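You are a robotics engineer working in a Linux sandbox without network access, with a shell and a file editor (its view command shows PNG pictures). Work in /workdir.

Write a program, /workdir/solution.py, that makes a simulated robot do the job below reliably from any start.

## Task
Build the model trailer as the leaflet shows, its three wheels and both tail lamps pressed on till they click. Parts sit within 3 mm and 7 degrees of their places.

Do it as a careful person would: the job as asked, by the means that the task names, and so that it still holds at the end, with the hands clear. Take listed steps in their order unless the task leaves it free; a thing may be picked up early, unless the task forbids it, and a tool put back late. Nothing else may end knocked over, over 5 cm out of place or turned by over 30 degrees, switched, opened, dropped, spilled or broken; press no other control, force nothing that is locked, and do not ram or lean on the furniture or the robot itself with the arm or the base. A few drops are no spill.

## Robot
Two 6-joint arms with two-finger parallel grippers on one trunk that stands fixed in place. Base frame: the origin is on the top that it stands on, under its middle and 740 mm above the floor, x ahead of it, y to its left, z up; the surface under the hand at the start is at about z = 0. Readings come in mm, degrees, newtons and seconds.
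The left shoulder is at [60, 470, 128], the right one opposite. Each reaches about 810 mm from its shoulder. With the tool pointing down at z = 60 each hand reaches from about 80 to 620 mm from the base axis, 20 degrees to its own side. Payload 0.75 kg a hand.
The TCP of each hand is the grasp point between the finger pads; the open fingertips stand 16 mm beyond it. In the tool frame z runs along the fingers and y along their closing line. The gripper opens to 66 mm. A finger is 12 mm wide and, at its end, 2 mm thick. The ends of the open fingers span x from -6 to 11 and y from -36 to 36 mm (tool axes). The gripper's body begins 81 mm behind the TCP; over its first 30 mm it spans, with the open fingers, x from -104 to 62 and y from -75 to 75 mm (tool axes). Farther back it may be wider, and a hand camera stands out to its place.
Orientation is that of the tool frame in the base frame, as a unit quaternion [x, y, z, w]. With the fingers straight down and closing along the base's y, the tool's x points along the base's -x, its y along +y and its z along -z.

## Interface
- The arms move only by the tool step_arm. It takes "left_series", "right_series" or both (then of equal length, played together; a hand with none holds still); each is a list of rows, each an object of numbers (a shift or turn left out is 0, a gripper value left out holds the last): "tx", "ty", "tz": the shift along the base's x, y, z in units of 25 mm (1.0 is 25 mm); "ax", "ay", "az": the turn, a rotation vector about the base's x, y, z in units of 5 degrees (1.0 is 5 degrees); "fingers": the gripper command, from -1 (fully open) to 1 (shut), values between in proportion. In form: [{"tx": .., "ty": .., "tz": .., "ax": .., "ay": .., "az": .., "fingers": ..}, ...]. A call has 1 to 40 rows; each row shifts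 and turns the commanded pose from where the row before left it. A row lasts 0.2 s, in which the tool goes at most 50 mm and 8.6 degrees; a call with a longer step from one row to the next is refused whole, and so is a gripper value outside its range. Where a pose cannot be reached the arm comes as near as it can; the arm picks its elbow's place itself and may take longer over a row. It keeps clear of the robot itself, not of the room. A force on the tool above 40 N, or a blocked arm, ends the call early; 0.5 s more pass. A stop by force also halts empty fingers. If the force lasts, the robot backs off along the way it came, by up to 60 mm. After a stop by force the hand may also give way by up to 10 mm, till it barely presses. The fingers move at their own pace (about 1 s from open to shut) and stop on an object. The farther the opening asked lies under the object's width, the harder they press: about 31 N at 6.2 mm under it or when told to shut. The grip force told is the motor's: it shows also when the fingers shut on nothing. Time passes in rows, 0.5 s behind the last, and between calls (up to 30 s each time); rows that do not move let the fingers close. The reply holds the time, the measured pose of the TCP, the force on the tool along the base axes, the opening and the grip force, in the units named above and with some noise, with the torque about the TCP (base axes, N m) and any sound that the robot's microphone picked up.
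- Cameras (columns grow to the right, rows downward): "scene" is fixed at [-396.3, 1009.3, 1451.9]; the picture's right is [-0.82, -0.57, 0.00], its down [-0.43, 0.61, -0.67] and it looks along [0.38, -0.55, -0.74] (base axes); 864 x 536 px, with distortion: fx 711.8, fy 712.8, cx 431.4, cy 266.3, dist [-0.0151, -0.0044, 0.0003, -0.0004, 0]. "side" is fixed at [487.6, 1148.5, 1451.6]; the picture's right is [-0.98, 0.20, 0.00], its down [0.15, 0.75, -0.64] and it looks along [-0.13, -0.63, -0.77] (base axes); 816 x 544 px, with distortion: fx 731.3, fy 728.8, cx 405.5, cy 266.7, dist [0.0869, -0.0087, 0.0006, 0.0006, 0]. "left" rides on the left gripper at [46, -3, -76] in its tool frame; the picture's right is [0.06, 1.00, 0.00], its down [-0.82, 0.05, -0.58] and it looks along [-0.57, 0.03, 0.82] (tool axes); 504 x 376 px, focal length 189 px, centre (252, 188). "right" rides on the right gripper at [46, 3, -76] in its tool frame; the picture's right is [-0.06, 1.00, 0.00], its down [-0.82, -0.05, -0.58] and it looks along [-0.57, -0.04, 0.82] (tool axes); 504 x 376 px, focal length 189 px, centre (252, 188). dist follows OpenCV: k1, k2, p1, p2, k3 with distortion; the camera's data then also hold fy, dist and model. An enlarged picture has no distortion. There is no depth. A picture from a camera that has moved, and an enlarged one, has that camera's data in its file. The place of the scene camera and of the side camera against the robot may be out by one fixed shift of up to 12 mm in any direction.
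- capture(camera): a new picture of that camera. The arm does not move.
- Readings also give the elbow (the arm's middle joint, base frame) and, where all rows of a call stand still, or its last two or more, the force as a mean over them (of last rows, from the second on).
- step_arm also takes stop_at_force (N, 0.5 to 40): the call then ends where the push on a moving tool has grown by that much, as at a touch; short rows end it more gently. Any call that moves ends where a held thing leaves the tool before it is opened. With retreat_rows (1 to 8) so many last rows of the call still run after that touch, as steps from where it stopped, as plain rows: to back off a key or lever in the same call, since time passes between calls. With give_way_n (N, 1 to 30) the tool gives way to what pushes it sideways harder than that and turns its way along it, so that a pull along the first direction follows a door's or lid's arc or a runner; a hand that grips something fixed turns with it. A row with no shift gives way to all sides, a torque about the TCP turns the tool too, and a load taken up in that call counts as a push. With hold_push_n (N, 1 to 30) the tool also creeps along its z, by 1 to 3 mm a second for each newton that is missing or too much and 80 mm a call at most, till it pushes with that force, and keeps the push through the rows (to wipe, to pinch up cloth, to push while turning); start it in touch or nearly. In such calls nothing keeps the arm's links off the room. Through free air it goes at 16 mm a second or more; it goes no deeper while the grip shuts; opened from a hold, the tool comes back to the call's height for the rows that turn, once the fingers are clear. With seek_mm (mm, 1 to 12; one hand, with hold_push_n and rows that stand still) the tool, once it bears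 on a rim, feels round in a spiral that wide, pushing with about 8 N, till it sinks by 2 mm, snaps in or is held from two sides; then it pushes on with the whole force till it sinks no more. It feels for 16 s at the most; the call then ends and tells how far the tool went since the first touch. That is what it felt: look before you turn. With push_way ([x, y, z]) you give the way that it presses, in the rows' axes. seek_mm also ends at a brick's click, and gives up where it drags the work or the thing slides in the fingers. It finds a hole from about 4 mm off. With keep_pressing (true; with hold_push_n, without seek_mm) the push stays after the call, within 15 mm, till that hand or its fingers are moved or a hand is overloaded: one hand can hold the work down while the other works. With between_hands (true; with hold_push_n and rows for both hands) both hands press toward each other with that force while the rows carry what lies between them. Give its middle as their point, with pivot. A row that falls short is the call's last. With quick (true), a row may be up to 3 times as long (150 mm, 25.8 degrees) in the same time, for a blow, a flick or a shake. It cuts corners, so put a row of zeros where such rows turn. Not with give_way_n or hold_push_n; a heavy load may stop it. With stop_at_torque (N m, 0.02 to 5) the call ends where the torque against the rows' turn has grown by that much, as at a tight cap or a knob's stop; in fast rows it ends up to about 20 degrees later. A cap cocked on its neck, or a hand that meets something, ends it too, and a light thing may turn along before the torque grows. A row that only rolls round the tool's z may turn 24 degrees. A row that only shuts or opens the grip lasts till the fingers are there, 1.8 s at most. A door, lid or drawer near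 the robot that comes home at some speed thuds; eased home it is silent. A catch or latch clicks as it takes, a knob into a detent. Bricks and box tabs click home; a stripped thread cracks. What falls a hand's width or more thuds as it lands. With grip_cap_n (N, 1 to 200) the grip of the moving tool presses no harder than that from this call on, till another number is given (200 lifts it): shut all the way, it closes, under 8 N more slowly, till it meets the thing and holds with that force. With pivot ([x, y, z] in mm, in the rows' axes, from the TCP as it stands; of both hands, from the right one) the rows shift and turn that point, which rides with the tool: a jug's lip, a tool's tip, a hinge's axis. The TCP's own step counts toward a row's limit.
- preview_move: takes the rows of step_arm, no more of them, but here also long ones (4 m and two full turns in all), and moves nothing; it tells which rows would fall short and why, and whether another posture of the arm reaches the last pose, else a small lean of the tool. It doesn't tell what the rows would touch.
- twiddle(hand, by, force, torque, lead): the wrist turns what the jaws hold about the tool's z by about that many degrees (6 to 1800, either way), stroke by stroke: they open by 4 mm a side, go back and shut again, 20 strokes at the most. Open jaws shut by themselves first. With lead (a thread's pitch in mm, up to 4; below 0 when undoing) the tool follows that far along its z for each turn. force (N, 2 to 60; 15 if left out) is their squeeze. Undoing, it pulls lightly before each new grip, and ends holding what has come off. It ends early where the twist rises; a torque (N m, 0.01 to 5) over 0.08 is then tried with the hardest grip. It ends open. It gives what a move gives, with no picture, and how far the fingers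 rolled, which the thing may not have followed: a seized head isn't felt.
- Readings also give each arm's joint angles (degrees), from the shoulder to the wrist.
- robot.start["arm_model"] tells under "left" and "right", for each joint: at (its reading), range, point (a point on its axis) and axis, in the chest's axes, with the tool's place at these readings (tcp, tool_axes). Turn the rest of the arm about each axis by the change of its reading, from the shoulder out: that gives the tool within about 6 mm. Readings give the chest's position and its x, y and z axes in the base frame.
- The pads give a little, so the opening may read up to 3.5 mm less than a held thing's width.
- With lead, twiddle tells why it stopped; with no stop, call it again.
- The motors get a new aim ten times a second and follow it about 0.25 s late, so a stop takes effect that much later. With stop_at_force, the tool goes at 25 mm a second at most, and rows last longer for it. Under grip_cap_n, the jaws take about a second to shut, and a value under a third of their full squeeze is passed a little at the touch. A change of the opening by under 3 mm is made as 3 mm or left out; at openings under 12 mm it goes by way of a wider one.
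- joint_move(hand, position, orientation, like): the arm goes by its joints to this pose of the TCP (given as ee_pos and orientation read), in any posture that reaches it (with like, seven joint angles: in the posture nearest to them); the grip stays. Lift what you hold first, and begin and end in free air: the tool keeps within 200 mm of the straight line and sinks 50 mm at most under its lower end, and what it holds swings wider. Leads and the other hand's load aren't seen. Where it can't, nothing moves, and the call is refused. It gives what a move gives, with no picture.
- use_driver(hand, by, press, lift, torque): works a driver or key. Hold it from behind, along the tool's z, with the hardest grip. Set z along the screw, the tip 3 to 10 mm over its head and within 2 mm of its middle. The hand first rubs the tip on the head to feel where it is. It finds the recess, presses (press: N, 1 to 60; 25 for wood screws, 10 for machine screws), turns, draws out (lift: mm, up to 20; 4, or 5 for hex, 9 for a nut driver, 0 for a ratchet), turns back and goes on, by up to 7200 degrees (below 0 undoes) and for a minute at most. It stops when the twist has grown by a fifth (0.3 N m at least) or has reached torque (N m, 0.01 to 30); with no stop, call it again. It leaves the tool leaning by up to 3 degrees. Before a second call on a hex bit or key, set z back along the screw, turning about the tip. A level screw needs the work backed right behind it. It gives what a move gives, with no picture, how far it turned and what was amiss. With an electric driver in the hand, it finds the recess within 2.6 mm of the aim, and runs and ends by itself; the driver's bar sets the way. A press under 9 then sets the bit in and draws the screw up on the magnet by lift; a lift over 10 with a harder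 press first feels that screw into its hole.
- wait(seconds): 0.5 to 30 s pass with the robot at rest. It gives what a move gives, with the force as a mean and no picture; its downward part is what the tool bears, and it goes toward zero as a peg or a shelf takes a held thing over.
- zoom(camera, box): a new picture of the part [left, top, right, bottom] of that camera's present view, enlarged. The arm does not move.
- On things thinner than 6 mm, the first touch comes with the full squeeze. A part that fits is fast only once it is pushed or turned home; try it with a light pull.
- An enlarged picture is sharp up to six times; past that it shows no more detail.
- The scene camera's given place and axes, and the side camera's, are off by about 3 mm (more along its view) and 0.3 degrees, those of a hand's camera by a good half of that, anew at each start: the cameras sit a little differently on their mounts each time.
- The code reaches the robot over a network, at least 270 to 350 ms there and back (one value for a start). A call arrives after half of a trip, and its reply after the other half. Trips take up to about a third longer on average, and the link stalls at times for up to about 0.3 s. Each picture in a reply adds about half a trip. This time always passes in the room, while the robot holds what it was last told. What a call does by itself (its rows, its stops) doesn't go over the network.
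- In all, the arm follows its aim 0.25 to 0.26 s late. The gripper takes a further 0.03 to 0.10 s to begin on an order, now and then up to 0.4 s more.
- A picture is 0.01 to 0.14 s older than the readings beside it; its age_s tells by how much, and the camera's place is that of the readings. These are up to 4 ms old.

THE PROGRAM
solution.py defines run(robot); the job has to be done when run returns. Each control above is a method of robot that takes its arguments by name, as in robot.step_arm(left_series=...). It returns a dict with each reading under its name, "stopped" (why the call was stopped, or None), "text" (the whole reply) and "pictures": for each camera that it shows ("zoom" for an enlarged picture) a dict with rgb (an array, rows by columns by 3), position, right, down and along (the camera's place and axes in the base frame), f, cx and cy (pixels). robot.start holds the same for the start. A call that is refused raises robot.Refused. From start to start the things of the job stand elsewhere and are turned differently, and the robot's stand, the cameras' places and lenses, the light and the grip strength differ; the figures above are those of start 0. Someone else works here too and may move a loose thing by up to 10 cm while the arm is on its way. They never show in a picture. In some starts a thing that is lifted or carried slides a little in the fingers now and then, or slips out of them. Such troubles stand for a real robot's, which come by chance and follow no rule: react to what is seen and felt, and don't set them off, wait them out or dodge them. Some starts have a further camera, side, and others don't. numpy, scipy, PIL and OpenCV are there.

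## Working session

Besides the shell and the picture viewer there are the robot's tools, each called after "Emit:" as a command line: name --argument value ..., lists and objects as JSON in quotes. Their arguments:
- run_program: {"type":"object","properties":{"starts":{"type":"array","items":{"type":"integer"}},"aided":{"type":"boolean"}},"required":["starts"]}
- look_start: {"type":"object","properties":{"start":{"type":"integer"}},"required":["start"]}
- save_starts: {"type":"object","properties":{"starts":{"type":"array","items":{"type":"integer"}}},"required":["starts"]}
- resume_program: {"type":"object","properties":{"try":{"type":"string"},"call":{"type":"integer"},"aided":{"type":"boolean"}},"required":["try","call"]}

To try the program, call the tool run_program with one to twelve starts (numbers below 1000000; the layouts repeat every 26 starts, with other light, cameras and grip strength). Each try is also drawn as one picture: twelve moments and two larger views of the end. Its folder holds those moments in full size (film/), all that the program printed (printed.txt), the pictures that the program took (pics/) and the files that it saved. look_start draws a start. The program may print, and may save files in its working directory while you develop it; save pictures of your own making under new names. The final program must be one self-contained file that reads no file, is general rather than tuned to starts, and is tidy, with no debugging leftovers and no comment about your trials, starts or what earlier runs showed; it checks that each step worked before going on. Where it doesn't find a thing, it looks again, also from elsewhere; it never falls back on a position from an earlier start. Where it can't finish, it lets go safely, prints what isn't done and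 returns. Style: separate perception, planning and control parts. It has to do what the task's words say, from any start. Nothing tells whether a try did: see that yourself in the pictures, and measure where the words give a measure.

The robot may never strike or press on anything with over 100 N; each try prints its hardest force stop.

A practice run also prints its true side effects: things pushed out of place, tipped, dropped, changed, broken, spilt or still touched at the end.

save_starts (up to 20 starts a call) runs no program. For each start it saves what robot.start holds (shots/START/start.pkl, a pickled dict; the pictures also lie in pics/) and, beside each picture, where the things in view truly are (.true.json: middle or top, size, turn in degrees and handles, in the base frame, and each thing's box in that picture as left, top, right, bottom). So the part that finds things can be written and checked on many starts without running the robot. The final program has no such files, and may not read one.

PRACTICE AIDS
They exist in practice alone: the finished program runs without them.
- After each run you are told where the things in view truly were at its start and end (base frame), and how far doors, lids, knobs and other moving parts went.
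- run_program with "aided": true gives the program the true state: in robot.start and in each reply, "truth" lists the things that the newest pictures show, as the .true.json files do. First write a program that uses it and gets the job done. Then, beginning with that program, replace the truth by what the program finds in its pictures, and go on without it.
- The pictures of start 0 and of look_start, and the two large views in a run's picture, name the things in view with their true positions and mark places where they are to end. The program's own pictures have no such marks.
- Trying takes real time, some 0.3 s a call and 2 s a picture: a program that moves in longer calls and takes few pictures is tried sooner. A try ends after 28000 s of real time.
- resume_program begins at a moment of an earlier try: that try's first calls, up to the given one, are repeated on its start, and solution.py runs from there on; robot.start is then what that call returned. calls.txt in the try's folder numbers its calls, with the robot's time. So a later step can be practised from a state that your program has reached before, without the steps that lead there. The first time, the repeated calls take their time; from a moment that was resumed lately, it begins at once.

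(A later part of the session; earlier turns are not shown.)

```bash
cd /workdir; cat src/50_handling.py
```

```text
# =============================================================================
# Control: the moves of the hands
# =============================================================================

WORK_SPOT = np.array([290., 0., DECK])
# Views of the chassis (bearing, slant, distance, roll) that work all joints of an arm.
CALIBRATION_VIEWS = [(0, 42, 370, 0), (0, 25, 250, 0), (0, 15, 250, 90), (0, 5, 250, 155),
                     (35, 45, 290, 0), (0, 52, 270, 0), (-35, 45, 290, 0), (0, 15, 250, -90)]
# Views of the table (radius and azimuth from the shoulder, slant), the likeliest first.
SURVEY_VIEWS = [(190, 48, 0), (310, 35, 10), (390, 25, 36), (420, 22, 12), (400, 58, 20), (300, 0, 10),
                (320, 80, 25), (500, 30, 30), (500, 70, 30), (450, 0, 30), (200, 30, 20)]


def go(arm, goal, gap=None, floor=115.):
    arm.follow(route(arm, goal, floor, [arm.held.points] if arm.held else []), gap)


def park(arm):
    goal = shift(300, 400 * arm.side, 220) @ DOWN
    if norm(difference(arm.tool, goal)) > 20:
        go(arm, goal)


def watch(arm, point):
    """Lets an empty hand look at a point from its own side."""
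    goal = viewpoint(arm, point, 0, 52, 260, offset=8)
    if norm(difference(arm.tool, goal)) > 25:
        go(arm, goal, OPEN, 100)


def measure_fingers(arm):
    views = []
    for gap in (20., OPEN):
        arm.grip(gap)
        views.append((look(arm, apply(arm.tool, finger_points(OPEN, (0, 10)))), gap))
    return arm.calibration.fit_fingers(views)


def sight_chassis(scene, arm):
    """Fits of the chassis from the calibration views of one arm."""
    sightings = []
    loose = certainty(20, 5)
    for bearing, slant, distance, roll in CALIBRATION_VIEWS:
        middle = WORK_SPOT if scene.chassis is None else apply(scene.chassis, (-30, 0, DECK))
        goal = within_reach(arm, viewpoint(arm, middle, bearing * arm.side, slant, distance, roll * arm.side))
        if leeway(arm.shoulder, arm.joints(goal)) < 0 or elbow_room(arm, goal) < 25:
            continue
        go(arm, goal, OPEN)
        if scene.chassis is None:
            view = look(arm, middle + grid(220, 110))
            fit = search_chassis(scene.trailer, view, middle, 160, range(0, 360, 4), loose)
        else:
            view = look(arm, scene.chassis_points(), 5)
            fit = fit_shape(scene.trailer, scene.chassis, [view], loose, 6)
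            if fit.support < 0.75:
                centre = apply(scene.chassis, CHASSIS_MIDDLE)
                fit = search_chassis(scene.trailer, view, centre, 130, yaw_of(scene.chassis) + np.arange(-60, 61, 3), loose)
        fit = fit_shape(scene.trailer, fit.T, [view], loose, 1.5)
        trace("sight", arm.name, fit.support, fit.count, view=view, items=[(scene.trailer, fit.T)])
        if fit.support > 0.72 and fit.count > 100:
            sightings.append((arm.calibration, view, fit))
            scene.chassis = calibrate(sightings, level(fit.T))[0]
    if sightings:
        arm.cast = complex(np.mean([view.grey() for _, view, _ in sightings]))
    return sightings


def calibrate_arms(scene):
    """Learns the errors of both arms from views of their own fingers and of the chassis."""
    sightings = []
    for arm in scene.arms:
        park(arm.other)
        park(arm)
        if not measure_fingers(arm):
            watch(arm, WORK_SPOT)
            measure_fingers(arm)
        trace("fingers", arm.calibration.camera_shift)
        seen = sight_chassis(scene, arm)
        if len(seen) < 3:
            raise Trouble("the chassis was not seen")
        sightings += seen
    scene.chassis, misfits = calibrate(sightings, scene.chassis)
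    trace("calibrated", misfits.round(), scene.chassis[:2, 3], yaw_of(scene.chassis))
    if (misfits > 8).sum() > 1:
        raise Trouble("the views of the chassis do not agree")


def find_stand(scene):
    arm = scene.rig.right
    park(arm.other)
    go(arm, viewpoint(arm, (500, -10, 0), 0, 42, 340, offset=15), OPEN)
    stand = stand_foot(look(arm, lattice((430, 620), (-110, 90), (0,)))) - 5
    scene.rig.room, scene.work_pose = room_shape(stand), work_pose(stand)


def survey(scene, kinds=KINDS):
    """Looks over the table with both hands, first where parts were lost, till none of these kinds is missing."""
    views = [(arm, place * (1, 1, 0), slant) for place in scene.last_places[::-1] for slant in (5, 35)
             for arm in sorted(scene.arms, key=lambda a: norm(a.shoulder - place))]
    views += [(arm, apply(shift(*arm.shoulder[:2]) @ rot_z(-azimuth * arm.side), radius * X), slant)
              for radius, azimuth, slant in SURVEY_VIEWS for arm in scene.arms[::-1]]
    for arm, target, slant in views:
        if not any(missing_parts(scene)[kind] for kind in kinds):
            scene.last_places = []
            return
        if norm(arm.other.tool[:2, 3] - target[:2]) < 350:
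            park(arm.other)
        goal = vantage(arm, target, slant, 330)
        if goal is not None:
            go(arm, goal, OPEN)
            around = apply(pose(goal[:3, :3], target), lattice((-110, 110), (-200, 200), (0,)))
            scene.spot(arm, around, missing_parts(scene))


def bring_chassis(scene):
    """Lifts the chassis a little and sets it down in its working pose."""
    for _ in range(4):
        off = difference(scene.chassis, scene.work_pose)
        if norm(off[:2]) < 10 and abs(off[5]) < 5:
            return
        found = plan_chassis_move(scene, scene.work_pose)
        if not found:
            return
        arm, grasp, poses = found
        trace("bring", arm.name, grasp.width, grasp.T[:3, 2], len(poses), poses[-1][:3, 3], yaw_of(poses[-1]))
        park(arm.other)
        planned = scene.chassis
        go(arm, planned @ grasp.T @ shift(z=-60), OPEN)
        arm.renew_aim()
        seen = scene.track_chassis(arm)
        if norm(difference(planned, scene.chassis)) > 8:
            continue
        arm.grip(pick_opening(grasp))
        arm.line(seen @ grasp.T @ shift(z=-15))
        arm.line(shift(z=-1) @ seen @ grasp.T, step=4)
        arm.grip(0)
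        trace("gripped chassis", arm.gap, difference(seen @ grasp.T, arm.tool))
        if abs(arm.gap - grasp.width + 1) < 3:
            hold = inv(scene.chassis) @ arm.tool
            arm.line(poses[0] @ hold, step=3)
            arm.follow([arm.joints(T @ hold) for T in poses[1:]])
            trace("carried", arm.gap, arm.force)
            arm.line(level(poses[-1], -1) @ hold, step=2)
            scene.chassis = level(poses[-1])
        arm.grip(pick_opening(grasp))
        arm.line(arm.tool @ shift(z=-60))
        arm.grip(OPEN)
        scene.track_chassis(arm)


def pick(scene, plan):
    part, arm, grasp = plan.part, plan.arm, plan.grasp

    def refit(*earlier):
        view = scene.refit(arm, part, earlier)
        if norm(difference(plan.source @ grasp.T, part.T @ grasp.T)) > 18:
            raise Trouble(f"the {part.kind.name} lies otherwise than it seemed")
        return view

    part.T = plan.source
    go(arm, side_view(scene, arm, part, grasp), OPEN)
    aside = refit()
    arm.line(part.T @ grasp.T @ shift(z=-40), gap=pick_opening(grasp))
    arm.renew_aim()
    refit(aside)
    goal = part.T @ grasp.T
    arm.line(goal @ shift(z=-22), goal, step=5)
    miss = difference(arm.tool, goal)
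    if norm(miss[:3]) > 1:
        arm.inch(arm.tool[:3, 3], miss)
    before = arm.tool
    arm.grip(0)
    trace("gripped", arm.gap, grasp.width, "miss", miss[:3], difference(before, goal)[:3], "moved", difference(before, arm.tool)[:3])
    if not -4 < arm.gap - grasp.width < 1.5:
        raise Trouble(f"the grip missed the {part.kind.name}")
    arm.held = Part(part.kind, grasp.centred(inv(arm.tool) @ part.T), grasp)
    scene.loose.remove(part)
    arm.line(shift(z=25) @ arm.tool, step=5)


def held_pose(arm, chassis):
    """The held part's pose in the chassis frame."""
    return inv(chassis) @ arm.tool @ arm.held.T


def seat_pose(arm, seat, chassis, out):
    """The tool's pose at which its part is so far out of its seat."""
    return chassis @ seat.nearest(held_pose(arm, chassis)) @ shift(z=out) @ inv(arm.held.T)


def nose_of(arm):
    """The pose of the held part's leading end."""
    return arm.tool @ arm.held.T @ shift(z=arm.held.kind.nose[0, 2])


def miss_of(arm, seat, chassis):
    """The step across a seat that takes the held part's nose to its mouth, and the gap along it."""
    axis, nose = (chassis @ seat.T)[:3, 2], nose_of(arm)
    miss = difference(nose, seat_pose(arm, seat, chassis, seat.depth) @ inv(arm.tool) @ nose)
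    gap = -miss[:3] @ axis
    return miss + np.pad(gap * axis, (0, 3)), gap


def approach(scene, arm, seat, chassis):
    """Brings the held part onto the axis of its seat, and along that to just before the mouth."""
    if way_to_seat(scene, arm, seat) is None:
        raise Trouble(f"the {seat.name} has slid in the fingers")
    gap = 7 if seat.sideways else max(7, miss_of(arm, seat, chassis)[1] - 3)
    arm.line(*(within_reach(arm, seat_pose(arm, seat, chassis, seat.depth + out)) for out in (gap, 7, 2.5)), step=3)


def line_up(scene, arm, seat):
    """Centres the held part on the mouth of its seat; gives the chassis."""
    for count in range(4):
        chassis = scene.gauge(arm, seat)
        axis, (miss, gap) = (chassis @ seat.T)[:3, 2], miss_of(arm, seat, chassis)
        error = norm(miss[:3]) + abs(miss[3:] @ axis) * RAD * seat.kind.radius
        trace("align", miss, "gap", gap, "error", error)
        if error > 5 or norm(miss[3:]) > min(5, 2.5 / seat.kind.radius / RAD):
            approach(scene, arm, seat, chassis)
        elif error < 0.7 + 0.2 * count or count == 3:
            break
        else:
            arm.inch(nose_of(arm)[:3, 3], 0.85 * (miss + np.pad((np.clip(gap, 1, 4) - gap) * axis, (0, 3))))
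    return chassis


def wiggle(axes, travel, width, twist, rows=24):
    """Steps along the -z of these axes that circle ever wider, and at last close in again."""
    share = np.linspace(0, 1, rows + 1)
    size, phase = np.interp(share, (0, 0.1, 0.8, 1), (0, 0.5, 1, 0)), np.arange(rows + 1) * 2 * np.pi / 5
    path = np.stack([width * size * np.cos(phase), width * size * np.sin(phase), -travel * share,
                     0 * size, 0 * size, twist * size * np.sin(0.7 * phase)], 1)
    return np.diff(path, axis=0) @ np.kron(np.eye(2), axes[:3, :3].T)


def enter(scene, arm, seat):
    """Lines the held part up with the mouth of its seat and wiggles it in a little way. An arm
    that bears down on something creeps outward, so the wiggle drifts toward the shoulder."""
    chassis = scene.gauge(arm, seat)
    for attempt in range(3):
        approach(scene, arm, seat, chassis)
        chassis = line_up(scene, arm, seat)
        mouth, width = chassis @ seat.T, 1.2 + 0.3 * attempt + 0.4 * seat.sideways
        twist = 0 if seat.kind.round else min(2, 0.6 * width / seat.kind.radius / RAD)
        for again in range(1 if seat.sideways else 3):
            miss, gap = miss_of(arm, seat, chassis)
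            steps = wiggle(mouth, 1.5 if again else min(seat.depth, 7), width, twist)
            if not again:
                miss[:3] -= gap * mouth[:3, 2]
                steps[:, :2] += 0.7 * (not seat.sideways) * unit(arm.shoulder[:2] - mouth[:2, 3]) / len(steps)
            elif norm(miss[3:]) > 6:
                break
            arm.inch(nose_of(arm)[:3, 3], miss / 2, miss / 2, *steps)
            chassis = scene.gauge(arm, seat)
            trace("ENTER", seat.name, 3 * attempt + again, "sunk", -miss_of(arm, seat, chassis)[1], scene.note[2])
            if seat.has_entered(held_pose(arm, chassis)):
                return chassis
        arm.relax()
    arm.line(seat_pose(arm, seat, chassis, seat.depth + 7), step=3)
    raise Trouble(f"the {seat.name} would not go in")


def slide_home(scene, arm, seat, chassis):
    """Pushes the part that has entered its seat down till it sits or clicks; gives the chassis."""
    clicks = arm.rig.clicks
    arm.line(seat_pose(arm, seat, chassis, 0), step=3)
    for force in (10, 18, 26, 33) if seat.click else (2, 5):
        arm.play(arm.pushing(seat_pose(arm, seat, chassis, 0), np.outer((0.5, 0.7, 0.85, 1, 1), -force * Z)))
        trace("push", force, arm.force, arm.gap)
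        chassis = scene.gauge(arm, seat, entered=not seat.click)
        if arm.rig.clicks > clicks if seat.click else seat.offset(held_pose(arm, chassis))[2] < 1:
            break
    arm.relax()
    if not seat.has_entered(held_pose(arm, chassis)) and arm.rig.clicks == clicks:
        raise Trouble(f"the {seat.name} has missed its seat")
    return chassis


def let_go(arm):
    """Opens the fingers a little, draws them off and opens them wide."""
    gap = drop_opening(arm.held.grasp) if arm.held else arm.gap + 5
    arm.held = None
    arm.grip(gap)
    arm.line(within_reach(arm, arm.tool @ shift(z=-42)), step=5)
    arm.grip(OPEN)


def set_down(scene, arm, target):
    """Sets the held part on the table at this pose."""
    goal = target @ inv(arm.held.T)
    park(arm.other)
    go(arm, shift(z=25) @ goal)
    arm.line(shift(z=-1.5) @ goal, step=3)
    scene.loose.append(Part(arm.held.kind, target))
    let_go(arm)


def hover(scene, arm, seat):
    """Carries the held part to above its seat, even if the chassis is moved meanwhile."""
    held = arm.held
    for _ in range(3):
        planned, target = scene.chassis, way_to_seat(scene, arm, seat)
        if target is None:
            break
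        mouth = target @ shift(z=seat.depth + 7 - seat.short)
        lift = np.clip(TRAILER_TOP + 7 - apply(mouth, held.kind.points)[:, 2].min(), 10, 55)
        go(arm, within_reach(arm, shift(z=lift) @ mouth @ inv(held.T)))
        watch(arm.other, target[:3, 3] + 15 * Z)
        arm.renew_aim()
        arm.outlook, arm.other.outlook = np.eye(4), scene.track_chassis(arm.other) @ inv(scene.chassis)
        if norm(difference(planned, scene.chassis)) < 8:
            return
    raise Trouble(f"the hand cannot bring the {seat.name} to its place")


def check_click(scene, arm, seat, heard=False):
    """Inspects a part that was pressed. A click may go unheard, and two may sound as one, so the depth counts too."""
    scene.inspect(arm, seat)
    if heard or seat.offset(scene.mounted[seat])[2] < seat.click:
        scene.clicked.add(seat)


def put_on(scene, arm, seat):
    hover(scene, arm, seat)
    clicks = arm.rig.clicks
    chassis = enter(scene, arm, seat)
    if seat.sideways:
        arm.inch(nose_of(arm)[:3, 3], *wiggle(chassis @ seat.T, seat.offset(held_pose(arm, chassis))[2] - 2, 0.5, 0, 8))
    else:
        chassis = slide_home(scene, arm, seat, chassis)
    scene.mount(seat, held_pose(arm, chassis))
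    let_go(arm)
    if seat.click and not seat.sideways:
        check_click(scene, arm, seat, arm.rig.clicks > clicks)
    else:
        scene.inspect(arm, seat)


def press_down(scene, seat):
    """Presses on the top of a part with shut fingertips."""
    top = scene.mounted[seat] @ shift(z=seat.kind.points[:, 2].max())
    ways = [(ease(arm, T, (4, 6), scene.obstacles(T[:3, 3]), 0, []), arm, inv(scene.chassis) @ T)
            for arm in scene.arms for yaw in range(0, 360, 90)
            for T in [scene.chassis @ shift(*top[:3, 3]) @ rot_z(yaw) @ DOWN @ shift(-PINCH[0], 0, -TIP - 5)]]
    _, arm, above = max(ways, key=lambda way: way[0])
    watch(arm.other, apply(scene.chassis, top[:3, 3]))
    go(arm, shift(z=40) @ scene.chassis @ above, OPEN)
    arm.renew_aim()
    planned, chassis = scene.chassis, scene.track_chassis(arm)
    if norm(difference(planned, chassis)) > 15:
        raise Trouble("the chassis was moved")
    arm.grip(30 if seat.kind is WHEEL else 4)
    arm.line(shift(z=10) @ chassis @ above, chassis @ above, step=5)
    clicks = arm.rig.clicks
    for force in (12, 20, 28):
        arm.play(arm.pushing(shift(z=-6) @ chassis @ above, np.outer((0.3, 0.5, 0.7, 0.85, 1, 1), -force * Z)))
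        trace("press", force, arm.force, difference(chassis @ above, arm.tool), view=look(arm.other, apply(arm.tool, PINCH), 30))
        if arm.rig.clicks > clicks:
            break
    arm.relax()
    arm.line(shift(z=40) @ chassis @ above, step=5)
    arm.grip(OPEN)
    check_click(scene, arm, seat, arm.rig.clicks > clicks)
    if seat not in scene.clicked:
        raise Trouble(f"the {seat.name} did not click")


def thumb_pose(point, way, slant):
    """The tool pose whose fingertips touch a point, leaning so far toward a level way."""
    return shift(*point) @ rot_z(np.arctan2(way[1], way[0]) / RAD) @ rot_y(-slant) @ DOWN @ shift(2, 0, -TIP)


def press_wheels(scene):
    """Presses the two side wheels on between the hands."""
    rig = scene.rig
    seats, goals, ways = {}, {}, {}
    for arm in scene.arms:
        seat = seats[arm] = max(LEAFLET[0], key=lambda s: (scene.chassis @ s.T)[1, 3] * arm.side)
        wheel = scene.chassis @ scene.mounted[seat]
        ways[arm] = -(scene.chassis @ seat.T)[:3, 2]
        go(arm, thumb_pose(apply(wheel, 25 * Z), ways[arm], 32), 34)
        arm.renew_aim()
    for arm in scene.arms:
        goals[arm] = thumb_pose(apply(scene.locate(arm, seats[arm]), 10 * Z), ways[arm], 32)
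        arm.line(shift(*-2 * ways[arm]) @ goals[arm], step=3)
    last, clicks = 0, rig.clicks
    for force in (8, 16, 21, 25, 29, 34):
        rig.step({arm: arm.rows(arm.pushing(goals[arm], np.outer(np.linspace(last, force, 6)[1:], ways[arm] - 0.06 * Z)))
                  for arm in scene.arms})
        last = force
        trace("squeeze", force, *[x for arm in scene.arms for x in (arm.force, difference(goals[arm], arm.tool)[:3])], rig.clicks)
        if rig.clicks - clicks >= (2 if force < 29 else 1):
            break
    rig.step({arm: arm.rows(arm.pushing(goals[arm], np.outer(np.linspace(last, -3, 6)[1:], ways[arm]))) for arm in scene.arms})
    for arm in scene.arms:
        arm.line(shift(*-25 * ways[arm]) @ goals[arm], step=5)
    for arm in scene.arms:
        watch(arm, apply(scene.chassis, DECK * Z))
    for arm in scene.arms:
        arm.outlook = scene.track_chassis(arm) @ inv(scene.chassis)
    for arm in scene.arms:
        check_click(scene, arm, seats[arm], rig.clicks - clicks > 1)
    if not scene.clicked.issuperset(seats.values()):
        raise Trouble("a side wheel did not click")
```

```bash
cd /workdir; cat src/14_parts.py src/44_grasps.py
```

```text
# =============================================================================
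# The loose parts. Each frame lies in the middle of the underside; a wheel's lies
# in the middle of the tyre, with the stub pointing down.
# =============================================================================

def rounded(length, width, height, rounding, seam=None):
    s = Shape(1.2, smooth=True)
    lo, hi = np.array([-length / 2, -width / 2, 0]), np.array([length / 2, width / 2, height])
    s.box_edges(lo, hi, rounding)
    s.block(lo + 0.25 * rounding, hi - 0.25 * rounding)
    for T in (np.eye(4), rot_z(180)) if seam else ():
        s.line((hi[0], lo[1] + rounding, seam), (hi[0], hi[1] - rounding, seam), X, X, kind=GROOVE, T=T, weight=0.5)
        s.line((lo[0] + rounding, hi[1], seam), (hi[0] - rounding, hi[1], seam), Y, Y, kind=GROOVE, T=T, weight=0.5)
    return s


def wheel_shape():
    s = Shape(1.5, smooth=True, clarity=0.8)
    s.tint = DARKER
    s.rod(26, -8.5, 8.5)
    for face in (1, -1):
        s.ring(26, face * 8.8, face, 1, 0.1, weight=0.5)
        for T in map(rot_z, range(0, 360, 45)):
            s.block((17, -8, 0), (20, 8, 9.9), T @ rot_x(90 - 90 * face))
            s.line((18, -7.5, face * 10.1), (18, 7.5, face * 10.1), unit((1, 0, 4 * face)), unit((-1, 0, 4 * face)), T=T, weight=0.5)
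    s.tint = LIGHTER
    s.ring(13.25, 9.4, kind=PAINT, weight=1.5)
    s.ring(13, -8.4, -1, kind=PAINT, weight=1.5)
    s.tint = STEEL
    s.rod(2.1, -21, -12, weight=0.5)
    s.ring(2.1, -21, -1, 1, 0.5, weight=0.5)
    return s


def mudguard_shape():
    s = Shape(1.5)
    s.box((-18, -12, 14), (18, 12, 18), 0.1, "-x +x")
    top, foot = np.array([18, 0, 18]), np.array([32.3, 0, 4])
    slope = unit(foot - top)
    for M in mirrors(sy=(1,)):
        s.box((32.3, -12, 0), (46, 12, 4), 0.2, "-x", M)
        s.ring(2.95, 4, 1, -1, 0.1, T=M @ shift(39))
        s.box((0, -12, -4), (norm(foot - top), 12, 0), 0.1, "-x +x",
              M @ pose(np.array([slope, Y, np.cross(slope, Y)]).T, top))
        s.line(top - 12 * Y, top + 12 * Y, Z, np.cross(slope, Y), T=M)
    return s


def lamp_shape():
    s = Shape(1.2, smooth=True)
    s.box_edges((-5.9, -8.9, 0), (5.9, 8.9, 10), 1.2, "+z")
    s.box_edges((-6.2, -9, 10), (6.2, 9, 15.2), 2.4, "-z")
    s.block((-5.6, -8.6, 0.4), (5.6, 8.6, 14.5))
    for T in (np.eye(4), rot_z(180)):
        s.line((5.8, -7, 9.9), (5.8, 7, 9.9), X, X, kind=GROOVE, T=T, weight=0.5)
        s.line((-4, 8.6, 9.9), (4, 8.6, 9.9), Y, Y, kind=GROOVE, T=T, weight=0.5)
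        s.line((2.4, -4.4, 0), (2.4, 4.4, 0), -Z, -Z, kind=PAINT, T=T)
        s.line((-2.4, 4.4, 0), (2.4, 4.4, 0), -Z, -Z, kind=PAINT, T=T)
    return s


def can_shape():
    s = rounded(14, 29, 34.4, 3)
    s.clarity = 0.88
    s.box((-1.3, -8.7, 37.4), (1.3, 8.7, 39.5), 0.7, weight=0.5)
    return s


def bottle_shape():
    s = Shape(1.2, smooth=True, clarity=0.82)
    s.rod(10, 0, 25)
    s.drum(7, 0, 31)
    s.ring(10, 33, 1, 1, 8.6)
    s.tint = ANY
    s.ring(10, 0, -1, 1, 1, weight=0.5)
    s.rod(2.9, 33, 37)
    s.ring(2.9, 38, 1, 1, 0.3)
    return s


def rack_shape():
    s = Shape(2.5, clarity=0.85)
    for M in mirrors():
        s.box((-6, -6, 0), (6, 6, 8), 0.7, "-x -y", M @ shift(75, 43))
        s.ring(3, 8, 1, -1, 0.2, T=M @ shift(75, 43))
        s.box((29, 25.5, 8), (39, 29, 13), 0.5, "", M, 0.5)
        s.box((35.5, 10, 8), (39, 20, 13), 0.5, "", M, 0.5)
    for y in (-43, 43):
        s.box((-69, y - 5, 0), (69, y + 5, 8), 0.8, "-x +x")
    for x in (-75, -34, 0, 34, 75):
        s.box((x - 5, -38, 0), (x + 5, 38, 8), 0.8, "-y +y")
    return s


def board_shape(length):
    s = Shape(1.5)
    s.box((-length / 2, -2, 0), (length / 2, 2, 32), 0.8)
    s.edges[np.abs(s.edges[:, 4]) > 0.9, 14] = 5
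    s.edges[np.abs(s.edges[:, 5]) > 0.9, 14] = 2
    return s


def tent_shape():
    s = rounded(70, 50, 20.4, 3.8)
    s.tint = ANY
    for x in (-19.05, -16.85, 16.85, 19.05):
        s.line((x, -8, 20.4), (x, 8, 20.4), Z, Z, kind=PAINT, weight=2)
    return s


class Kind:
    """A sort of part. Its colour holds the ranges of hue, saturation and brightness; its telltale
    is the share of these that nothing round it has. A grip is a point between the fingertips, the
    closing axis and the width there. The part stays put with one of its ups pointing upward."""

    def __init__(self, name, shape, colour, grips, ups=(Z,), turns=2, telltale=True):
        self.name, self.shape, self.grips = name, shape, grips
        shape.colour, shape.telltale = colour, colour if telltale is True else telltale
        self.symmetries = [rot_z(360 * k / turns) for k in range(turns)]
        self.round = shape.round = turns > 2
        self.points = shape.surface()
        self.nose = self.points[self.points[:, 2] < self.points[:, 2].min() + 0.5]
        self.middle = (self.points.min(0) + self.points.max(0)) / 2
        self.radius = np.linalg.norm(self.points - self.middle, axis=1).max()
        self.rests = [shift(z=-(self.points @ up).min()) @ aligning(up, Z) for up in ups]

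    def nearest(self, T, other):
        """The pose that looks like T and is turned least from another."""
        if self.round:
            return pose((aligning(other[:3, 2], T[:3, 2]) @ other)[:3, :3], T[:3, 3])
        return min((T @ S for S in self.symmetries), key=lambda U: norm(difference(U, other)[3:]))


WOOD, PLANKS = ((24, 44), (0.42, 0.9), (25, 300)), ((27, 41), (0.59, 0.85), (25, 300))
WHEEL = Kind("wheel", wheel_shape(), ((-180, 180), (0, 0.22), (0, 70)),
             [((0, 0, 0), Y, 52.4), ((18, 0, 0), Z, 20)], (X, -Z, unit((0.45, 0, 1))), 24)
MUDGUARD = Kind("mudguard", mudguard_shape(), ((60, 130), (0.12, 0.9), (15, 300)), [((0, 0, 16), Y, 24)], (Z, Y, -Z))
LAMP = Kind("tail lamp", lamp_shape(), ((10, 48), (0.4, 9), (15, 300)),
            [((0, 0, 10.5), Y, 18), ((1.5, 0, 10.5), Y, 18), ((2.8, 0, 10.5), Y, 18), ((0, 0, 8), X, 12)], (Z, X, Y, -Z),
            telltale=((20, 45), (0.75, 9), (15, 300)))
CHEST = Kind("tool chest", rounded(44, 28, 24, 1.6, 18.3), ((45, 65), (0.7, 9), (15, 300)),
             [((0, 0, 15), Y, 28), ((0, 0, 15), X, 44)], (Z, Y, X))
CAN = Kind("jerry can", can_shape(), ((-20, 18), (0.4, 9), (15, 300)),
           [((0, 0, 25), Y, 29), ((2, 0, 25), Y, 29), ((0, 0, 25), X, 14)], (Z, X, Y))
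BOTTLE = Kind("gas bottle", bottle_shape(), ((-180, -60), (0.1, 9), (15, 300)), [((0, 0, 20), Y, 20)], (Z, X), 24,
              ((-170, -100), (0.3, 9), (15, 300)))
LONG_BOARD = Kind("long board", board_shape(139), WOOD, [((0, 0, 22), Y, 4)], (Z, Y), telltale=PLANKS)
SHORT_BOARD = Kind("short board", board_shape(75), WOOD, [((0, 0, 22), Y, 4)], (Z, Y), telltale=PLANKS)
RACK = Kind("roof rack", rack_shape(), ((-180, 180), (0, 0.2), (40, 300)), [((0, 0, 5), X, 10)], telltale=None)
TENT = Kind("tent case", tent_shape(), ((28, 60), (0.15, 0.5), (35, 300)), [((0, 0, 12), Y, 50)], telltale=None)
BOARDS = (LONG_BOARD, SHORT_BOARD)
KINDS = (WHEEL, MUDGUARD, LAMP, CHEST, CAN, BOTTLE, RACK, TENT, *BOARDS)


# =============================================================================
# Planning: where the parts go and how to hold them
# =============================================================================

PINCH = np.array([3., 0., 11.])


class Seat:
    """A part's place in the chassis frame; it slides there along its own -z, over this depth.
    A part that clicks stands out less than its click once it has."""

    def __init__(self, name, kind, T, depth, click=None):
        self.name, self.kind, self.T, self.depth, self.click = name, kind, T, depth, click
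        self.sideways = abs(T[2, 2]) < 0.5
        self.short = 3. if self.sideways else 0.

    def target(self, chassis):
        """Where a hand lets go of the part."""
        return chassis @ self.T @ shift(z=self.short)

    def nearest(self, T):
        """The seated pose that a part at T comes to with the least turn."""
        return self.kind.nearest(self.T, T)

    def offset(self, T):
        """How far a part at T is shifted and turned off its seat, in the seat's axes."""
        return (difference(self.nearest(T), T).reshape(2, 3) @ self.T[:3, :3]).ravel()

    def has_entered(self, T):
        """Whether all of the leading end of a part at T is past the mouth."""
        sunk = self.depth - (apply(T, self.kind.nose) - apply(self.nearest(T), self.kind.nose)) @ self.T[:3, 2]
        return sunk.mean() > min(3.1, 0.55 * self.depth) and sunk.min() > 1.8 and norm(self.offset(T)[:2]) < 3

    def holds(self, T, out=0.):
        """Whether a part at T sits well within what the task allows, or only so much farther out."""
        off = self.offset(T)
        return np.hypot(norm(off[:2]), max(0, off[2] - out)) < 2.2 and norm(off[3:]) < 5.5 + out


SIDES = (("left", -1), ("right", 1))
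LEAFLET = [
    [Seat(f"{n} wheel", WHEEL, AXLE @ rot_x(-90 * s) @ shift(z=64), 11, 0.9) for n, s in SIDES],
    [Seat(f"{n} mudguard", MUDGUARD, shift(8, 64 * s, 45), 10) for n, s in SIDES],
    [Seat(f"{n} tail lamp", LAMP, shift(89, 36 * s, DECK), 8, 0.15) for n, s in SIDES],
    [Seat("tool chest", CHEST, shift(z=DECK), 6)],
    [*(Seat(f"{n} jerry can", CAN, shift(-99, 30.5 * s, DECK), 10) for n, s in SIDES),
     Seat("gas bottle", BOTTLE, shift(-99, 0, DECK), 10)],
    [Seat("spare wheel", WHEEL, shift(-144, 0, 57), 11, 0.9)],
    [Seat(f"{n} side board", LONG_BOARD, shift(0, 43 * s, DECK), 32) for n, s in SIDES],
    [Seat(f"{n} end board", SHORT_BOARD, shift(75 * s, 0, DECK) @ rot_z(90), 32) for n, s in (("front", -1), ("rear", 1))],
    [Seat("roof rack", RACK, shift(z=79), 12)],
    [Seat("tent case", TENT, shift(z=87), 5)],
]
SEATS = [seat for step in LEAFLET for seat in step]


def missing_parts(scene):
    """How many parts of each kind are neither on the trailer nor known to be somewhere."""
    known = [thing.kind for thing in [*scene.loose, *scene.mounted] + [arm.held for arm in scene.arms if arm.held]]
    return {kind: max(0, sum(seat.kind is kind for seat in SEATS) - known.count(kind)) for kind in KINDS}


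class Grasp:
    """A way to hold a part; T is the tool's pose in the part's frame."""

    def __init__(self, point, closing, approach, width):
        self.point, self.width = np.array(point, float), width
        self.T = pose(np.array([np.cross(closing, approach), closing, approach]).T, point) @ shift(*-PINCH)

    def centred(self, H):
        """A part's pose in the tool frame after the fingers have shut on it."""
        point = apply(H, self.point)
        return shift(*point * (1, 0, 1)) @ aligning(H[:3, :3] @ self.T[:3, 1], Y) @ shift(*-point) @ H

    def slid(self, H):
        """The grasp after the part has slid to this pose in the tool frame."""
        return Grasp(apply(inv(H), PINCH), H[1, :3], H[2, :3], self.width)


def grasps_at(grips, angles):
    """The grasps at these grips, from above and turned by these angles about the closing axis."""
    for point, axis, width in grips:
        for angle, flip in itertools.product([0] if axis[2] else angles, (1, -1)):
            yield Grasp(point, flip * axis, -X if axis[2] else turn(axis * angle)[:3, :3] @ -Z, width)


GRASPS = {kind: [grasp for grasp in grasps_at(kind.grips, np.arange(-180, 180, 7.5))
                 if apply(inv(grasp.T), kind.points)[:, 2].min() > -50] for kind in KINDS}


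def hand_room(T, gaps, obstacles):
    """How far a hand at T is from obstacles, each a shape with its pose, while its fingers go from
    the narrow to the wide gap. The hand's body counts as nearer."""
    fingers, room = np.vstack([finger_points(gap) for gap in gaps]), 10.
    for shape, U in obstacles:
        to_shape = inv(U) @ T
        points = apply(inv(to_shape), shape.edges[:, :3])
        points[:, 1] = np.abs(points[:, 1])
        if (high := points[:, 2] < -55).any():
            room = min(room, HAND.clearance(points[high]).min() - 12)
        points[:, 1] -= np.clip(points[:, 1] - 1 - 0.25 * (TIP - points[:, 2]), gaps[0] / 2, gaps[1] / 2)
        if (near := (np.abs(points[:, :2]) < 40).all(1) & (points[:, 2] < TIP + room)).any():
            room = min(room, (FINGERS[1].clearance(points[near]) - shape.edges[near, 12]).min())
        room = min(room, shape.least_clearance(apply(to_shape, fingers), room))
    return room


def ease(arm, T, gaps, obstacles, floor, ways):
    """How well a hand can stand at T, draw back, and move off by each of these shifts; below 0 it cannot."""
    slant = np.arccos(np.clip(-T[2, 2], -1, 1)) / RAD
    if slant > 65 or norm(apply(T, -LINKS[5][:3, 3]) - arm.shoulder) > 620:
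        return -100.
    poses = [T, T @ shift(z=-40)] + [shift(*way) @ T for way in ways]
    checks = (lambda: 4 * (apply(T, finger_points(gaps[1]))[:, 2].min() - floor),
              lambda: apply(T, HAND_POINTS)[:, 2].min() - floor - 15,
              lambda: min(leeway(arm.shoulder, arm.joints(U)) for U in poses) / 2,
              lambda: arm.rig.room.least_clearance(np.vstack([apply(U, hand_points(OPEN)) for U in poses]), 25) / 2 - 3,
              lambda: hand_room(T, gaps, obstacles))
    margin = FAR
    for check in checks:
        margin = min(margin, check())
        if margin <= 0:
            return margin
    q = arm.joints(T)
    strain = (slant / 30) ** 2 + (max(0, 60 - q[2]) / 18) ** 2 + (q[5] / 130) ** 2
    return 12 + min(margin, 3) + 0.1 * min(margin, 8) - strain


def pick_opening(grasp):
    return min(OPEN, grasp.width + 9)


def drop_opening(grasp):
    return grasp.width + 4


class Plan:
    """Which arm takes which part with which grasp, and the poses of the part before and after;
    each is the one among the part's symmetries that suits the grasp."""

    def __init__(self, score, part, arm, grasp, source, target):
        self.score, self.part, self.arm, self.grasp, self.source, self.target = score, part, arm, grasp, source, target


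def best_way(arm, kind, grasp, place, *terms):
    """The ease of a grasp on a part at a place, and the pose among its symmetries that gives it."""
    return max(((ease(arm, place @ S @ grasp.T, *terms), place @ S) for S in kind.symmetries), key=lambda way: way[0])


def way_to_pick(scene, arm, part, grasp):
    floor = min(part.points[:, 2].min(), LEVELS[1])
    return best_way(arm, part.kind, grasp, part.T, (grasp.width, pick_opening(grasp)), scene.obstacles(part.middle, part), floor, [30 * Z])


def way_to_put(scene, arm, part, grasp, target, depth=0):
    """The ease of sliding a part over this depth to a target, and the part's best pose there."""
    out = target[:3, 2] * (depth + 8) if depth else 10 * Z
    obstacles = scene.obstacles(target[:3, 3], part)
    score, T = best_way(arm, part.kind, grasp, target, (grasp.width - 1, drop_opening(grasp)), obstacles, 0, [out, out + 20 * Z])
    if score > 3 and part.kind is LAMP:
        eye, foot = apply(inv(scene.chassis) @ T, [apply(grasp.T, arm.calibration.mount[:3, 3]), 2 * Z])
        score -= 3 * scene.trailer.hides(eye, foot[None], slack=12)[0]
    return score, T


def way_to_seat(scene, arm, seat):
    """The pose at which an arm can leave its part in a seat, as it holds it now; None if it cannot."""
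    score, target = way_to_put(scene, arm, arm.held, arm.held.grasp, seat.target(scene.chassis), seat.depth)
    trace("hold", score)
    return target if score > -0.7 else None


def side_view(scene, arm, part, grasp):
    """A pose off the way to a grasp, from which the hand sees the part at another angle."""
    gaps, obstacles = (pick_opening(grasp), OPEN), scene.obstacles(part.middle, part)
    poses = [shift(z=z) @ part.T @ grasp.T @ shift(0, y, -40) for z in (20, 45) for y in (35, -35)]
    best = max(poses, key=lambda T: ease(arm, T, gaps, obstacles, 0, []) - T[2, 3] / 50)
    return best if ease(arm, best, gaps, obstacles, 0, []) > 0 else part.T @ grasp.T @ shift(z=-50)


def all_ways(way, scene, part, *terms):
    """What the function way tells for each arm and grasp that will do."""
    ways = {(arm, grasp): way(scene, arm, part, grasp, *terms) for arm in scene.arms for grasp in GRASPS[part.kind]}
    return {hold: way for hold, way in ways.items() if way[0] > 0}


def best_of(plans):
    return max(filter(None, plans), key=lambda plan: plan.score, default=None)


def joined(part, picks, puts):
    """The best plan that picks and puts a part with one arm and one grasp, if there is any."""
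    return best_of(Plan(picks[hold][0] + 1.5 * puts[hold][0], part, *hold, picks[hold][1], puts[hold][1])
                   for hold in picks if hold in puts)


def free_spot(scene, arm, part):
    """The place on the bare table where this arm has most room to set a part down."""
    taken = [TABLE_CELLS[scene.bareness < 0], [(FAR, 0, 0)]] + [p.points for p in scene.loose if p is not part]
    cells = lattice(range(130, 431, 10), range(-220, 221, 10), (0,))
    room = np.min([cdist(cells[:, :2], np.vstack(taken)[:, :2]).min(1), scene.rig.room.clearance(cells + 5 * Z) - 30,
                   HULL.clearance(apply(inv(scene.chassis), cells)) - 15], 0)
    stretch = np.linalg.norm((cells - arm.shoulder)[:, :2], axis=1)
    return cells[np.argmax(np.minimum(room, part.kind.radius + 40) - 0.05 * np.abs(stretch - 360) - np.maximum(stretch - 520, 0))]


def resting_poses(scene, arm, part):
    spot = free_spot(scene, arm, part)
    return [shift(*spot) @ rot_z(yaw) @ shift(*-apply(rest, part.kind.middle)[:2]) @ rest
            for rest in part.kind.rests for yaw in range(0, 180 if abs(rest[2, 2]) > 0.95 else 360, 30)]


def ways_to_rest(scene, part):
    return [all_ways(way_to_put, scene, part, T) for arm in scene.arms for T in resting_poses(scene, arm, part)]


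def plan_relay(scene, part, picks, puts):
    """The first of the fewest moves over the table that lead from these ways to pick to these ways to put."""
    def best_onward(ways):
        plans = [(plan.score + score, plan) for score, onward in stations if (plan := joined(part, ways, onward))]
        return max(plans, key=lambda p: p[0], default=(0, None))

    stations, rests = [(0, puts)], ways_to_rest(scene, part)
    for _ in range(3):
        stations = [(score, ways) for ways in rests if (score := best_onward(ways)[0])]
        if plan := best_onward(picks)[1]:
            return plan
    return None


def plan_clearing(scene, part):
    """The plan that sets a part where there is room, the same way up."""
    picks = all_ways(way_to_pick, scene, part)
    spots = [T for arm in scene.arms for T in resting_poses(scene, arm, part) if abs(T[2, 2] - part.T[2, 2]) < 0.4]
    return best_of(joined(part, picks, all_ways(way_to_put, scene, part, T)) for T in spots[::2])


def lies_on(scene, part, seat):
    return seat.kind.shape.clearance(apply(inv(seat.target(scene.chassis)), np.vstack([part.points, part.middle]))).min() < 1


def plan_move(scene, seats):
    """The plan that takes a loose part to one of these seats, with that seat. Failing that, it sets
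    a part on the table, to be gripped anew or to be out of the way."""
    picks, puts = {}, {}
    for seat in sorted(seats, key=lambda s: not any(lies_on(scene, part, s) for part in scene.loose)):
        parts = [part for part in scene.loose if part.kind is seat.kind]
        parts = [part for part in parts if lies_on(scene, part, seat)] or parts
        picks.update({part: all_ways(way_to_pick, scene, part) for part in parts if part not in picks})
        puts[seat] = all_ways(way_to_put, scene, parts[-1], seat.target(scene.chassis), seat.depth)
        plan = best_of(joined(part, picks[part], puts[seat]) for part in parts)
        if plan:
            return plan, seat
    for seat, part in itertools.product(seats, picks):
        plan = part.kind is seat.kind and picks[part] and puts[seat] and plan_relay(scene, part, picks[part], puts[seat])
        if plan:
            return plan, None
    hemmed = [part.middle for part in picks] if any(puts.values()) else [seats[0].target(scene.chassis)[:3, 3]]
    for part in sorted(scene.loose, key=lambda p: cdist(p.points, hemmed).min()):
        plan = part not in picks and cdist(part.points, hemmed).min() < 60 and plan_clearing(scene, part)
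        if plan:
            return plan, None
    raise Trouble(f"no grasp takes the {seats[0].name} to its place")


# =============================================================================
# Planning: bringing the chassis to where both arms reach all of it
# =============================================================================

HULL = Shape()
for corner, opposite in (((-114, -48), (96, 48)), ((-38, -76), (54, 76)), ((-210, -10), (-114, 10))):
    HULL.block((*corner, -FAR), (*opposite, FAR))
HULL_CORNERS = np.array([(-210, 0, 45), (96, 48, 45), (96, -48, 45), (96, 0, 45), (-114, 48, 45), (-114, -48, 45)])
CHASSIS_GRIPS = [((0, 0, 52.7), X, 51), ((0, 0, 52.7), Y, 35)]


def work_pose(stand):
    """Where the chassis is to stand, between the trunk and the leaflet's stand."""
    return shift(np.clip(stand - 197, 230, 245), 22) @ rot_z(180)


def chassis_paths(scene, goal):
    """Ways for the chassis, best first, each with its room among the loose parts: to a pivot, round it, and to the goal."""
    start, points = scene.chassis, np.vstack([(FAR, 0, 0)] + [p.points[::3] for p in scene.loose if abs(p.middle[1]) < 300])
    first, last = (apply(T, CHASSIS_MIDDLE)[:2] for T in (start, goal))
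    yaw, swing = yaw_of(start), wrap(yaw_of(goal) - yaw_of(start))
    keys = [[(*first, 0), (*last, swing)]]
    for pivot, angle in itertools.product(grid(60, 20)[:, :2] + (285, 0), (swing, swing - 360 * np.sign(swing))):
        keys.append([(*first, 0), (*pivot, 0), (*pivot, angle), (*last, angle)])
    paths = []
    for key in map(np.array, keys):
        legs = [np.linspace(a, b, int((np.abs(b - a) / (12, 12, 5)).max()) + 2)[1:] for a, b in zip(key, key[1:])]
        poses = [shift(x, y) @ rot_z(yaw + angle) @ shift(*-CHASSIS_MIDDLE[:2]) for x, y, angle in np.vstack(legs)]
        room = min(HULL.clearance(apply(inv(T), points)).min() for T in poses)
        walls = min(scene.rig.room.clearance(apply(T, HULL_CORNERS)).min() for T in poses)
        paths.append((0.1 * len(poses) - np.clip(room, 0, 20) - 3 * min(walls, 15), room, poses))
    return [path[1:] for path in sorted(paths, key=lambda path: path[0])]


def plan_chassis_move(scene, goal):
    """The arm, the grasp and the poses that bring the chassis as far toward the goal as one grip can."""
    options = []
    for rank, (room, poses) in enumerate(chassis_paths(scene, goal)[:6]):
        lifted = [shift(z=10 if room > 5 else LOOSE_TOP + 8) @ T for T in [scene.chassis] + poses]
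        for arm, grasp in itertools.product(scene.arms, grasps_at(CHASSIS_GRIPS, (-15, 0, 15))):
            score = ease(arm, scene.chassis @ grasp.T, (grasp.width + 4, pick_opening(grasp)), [(scene.trailer, shift(z=-3) @ scene.chassis)], 0, [45 * Z])
            count = len(list(itertools.takewhile(lambda T: leeway(arm.shoulder, arm.joints(T @ grasp.T)) > 1, lifted)))
            if score > 0 and count > 1:
                options.append((40 * count / len(lifted) + score + grasp.width / 8 - rank, arm, grasp, lifted[:count]))
    return max(options, key=lambda option: option[0])[1:] if options else None
```

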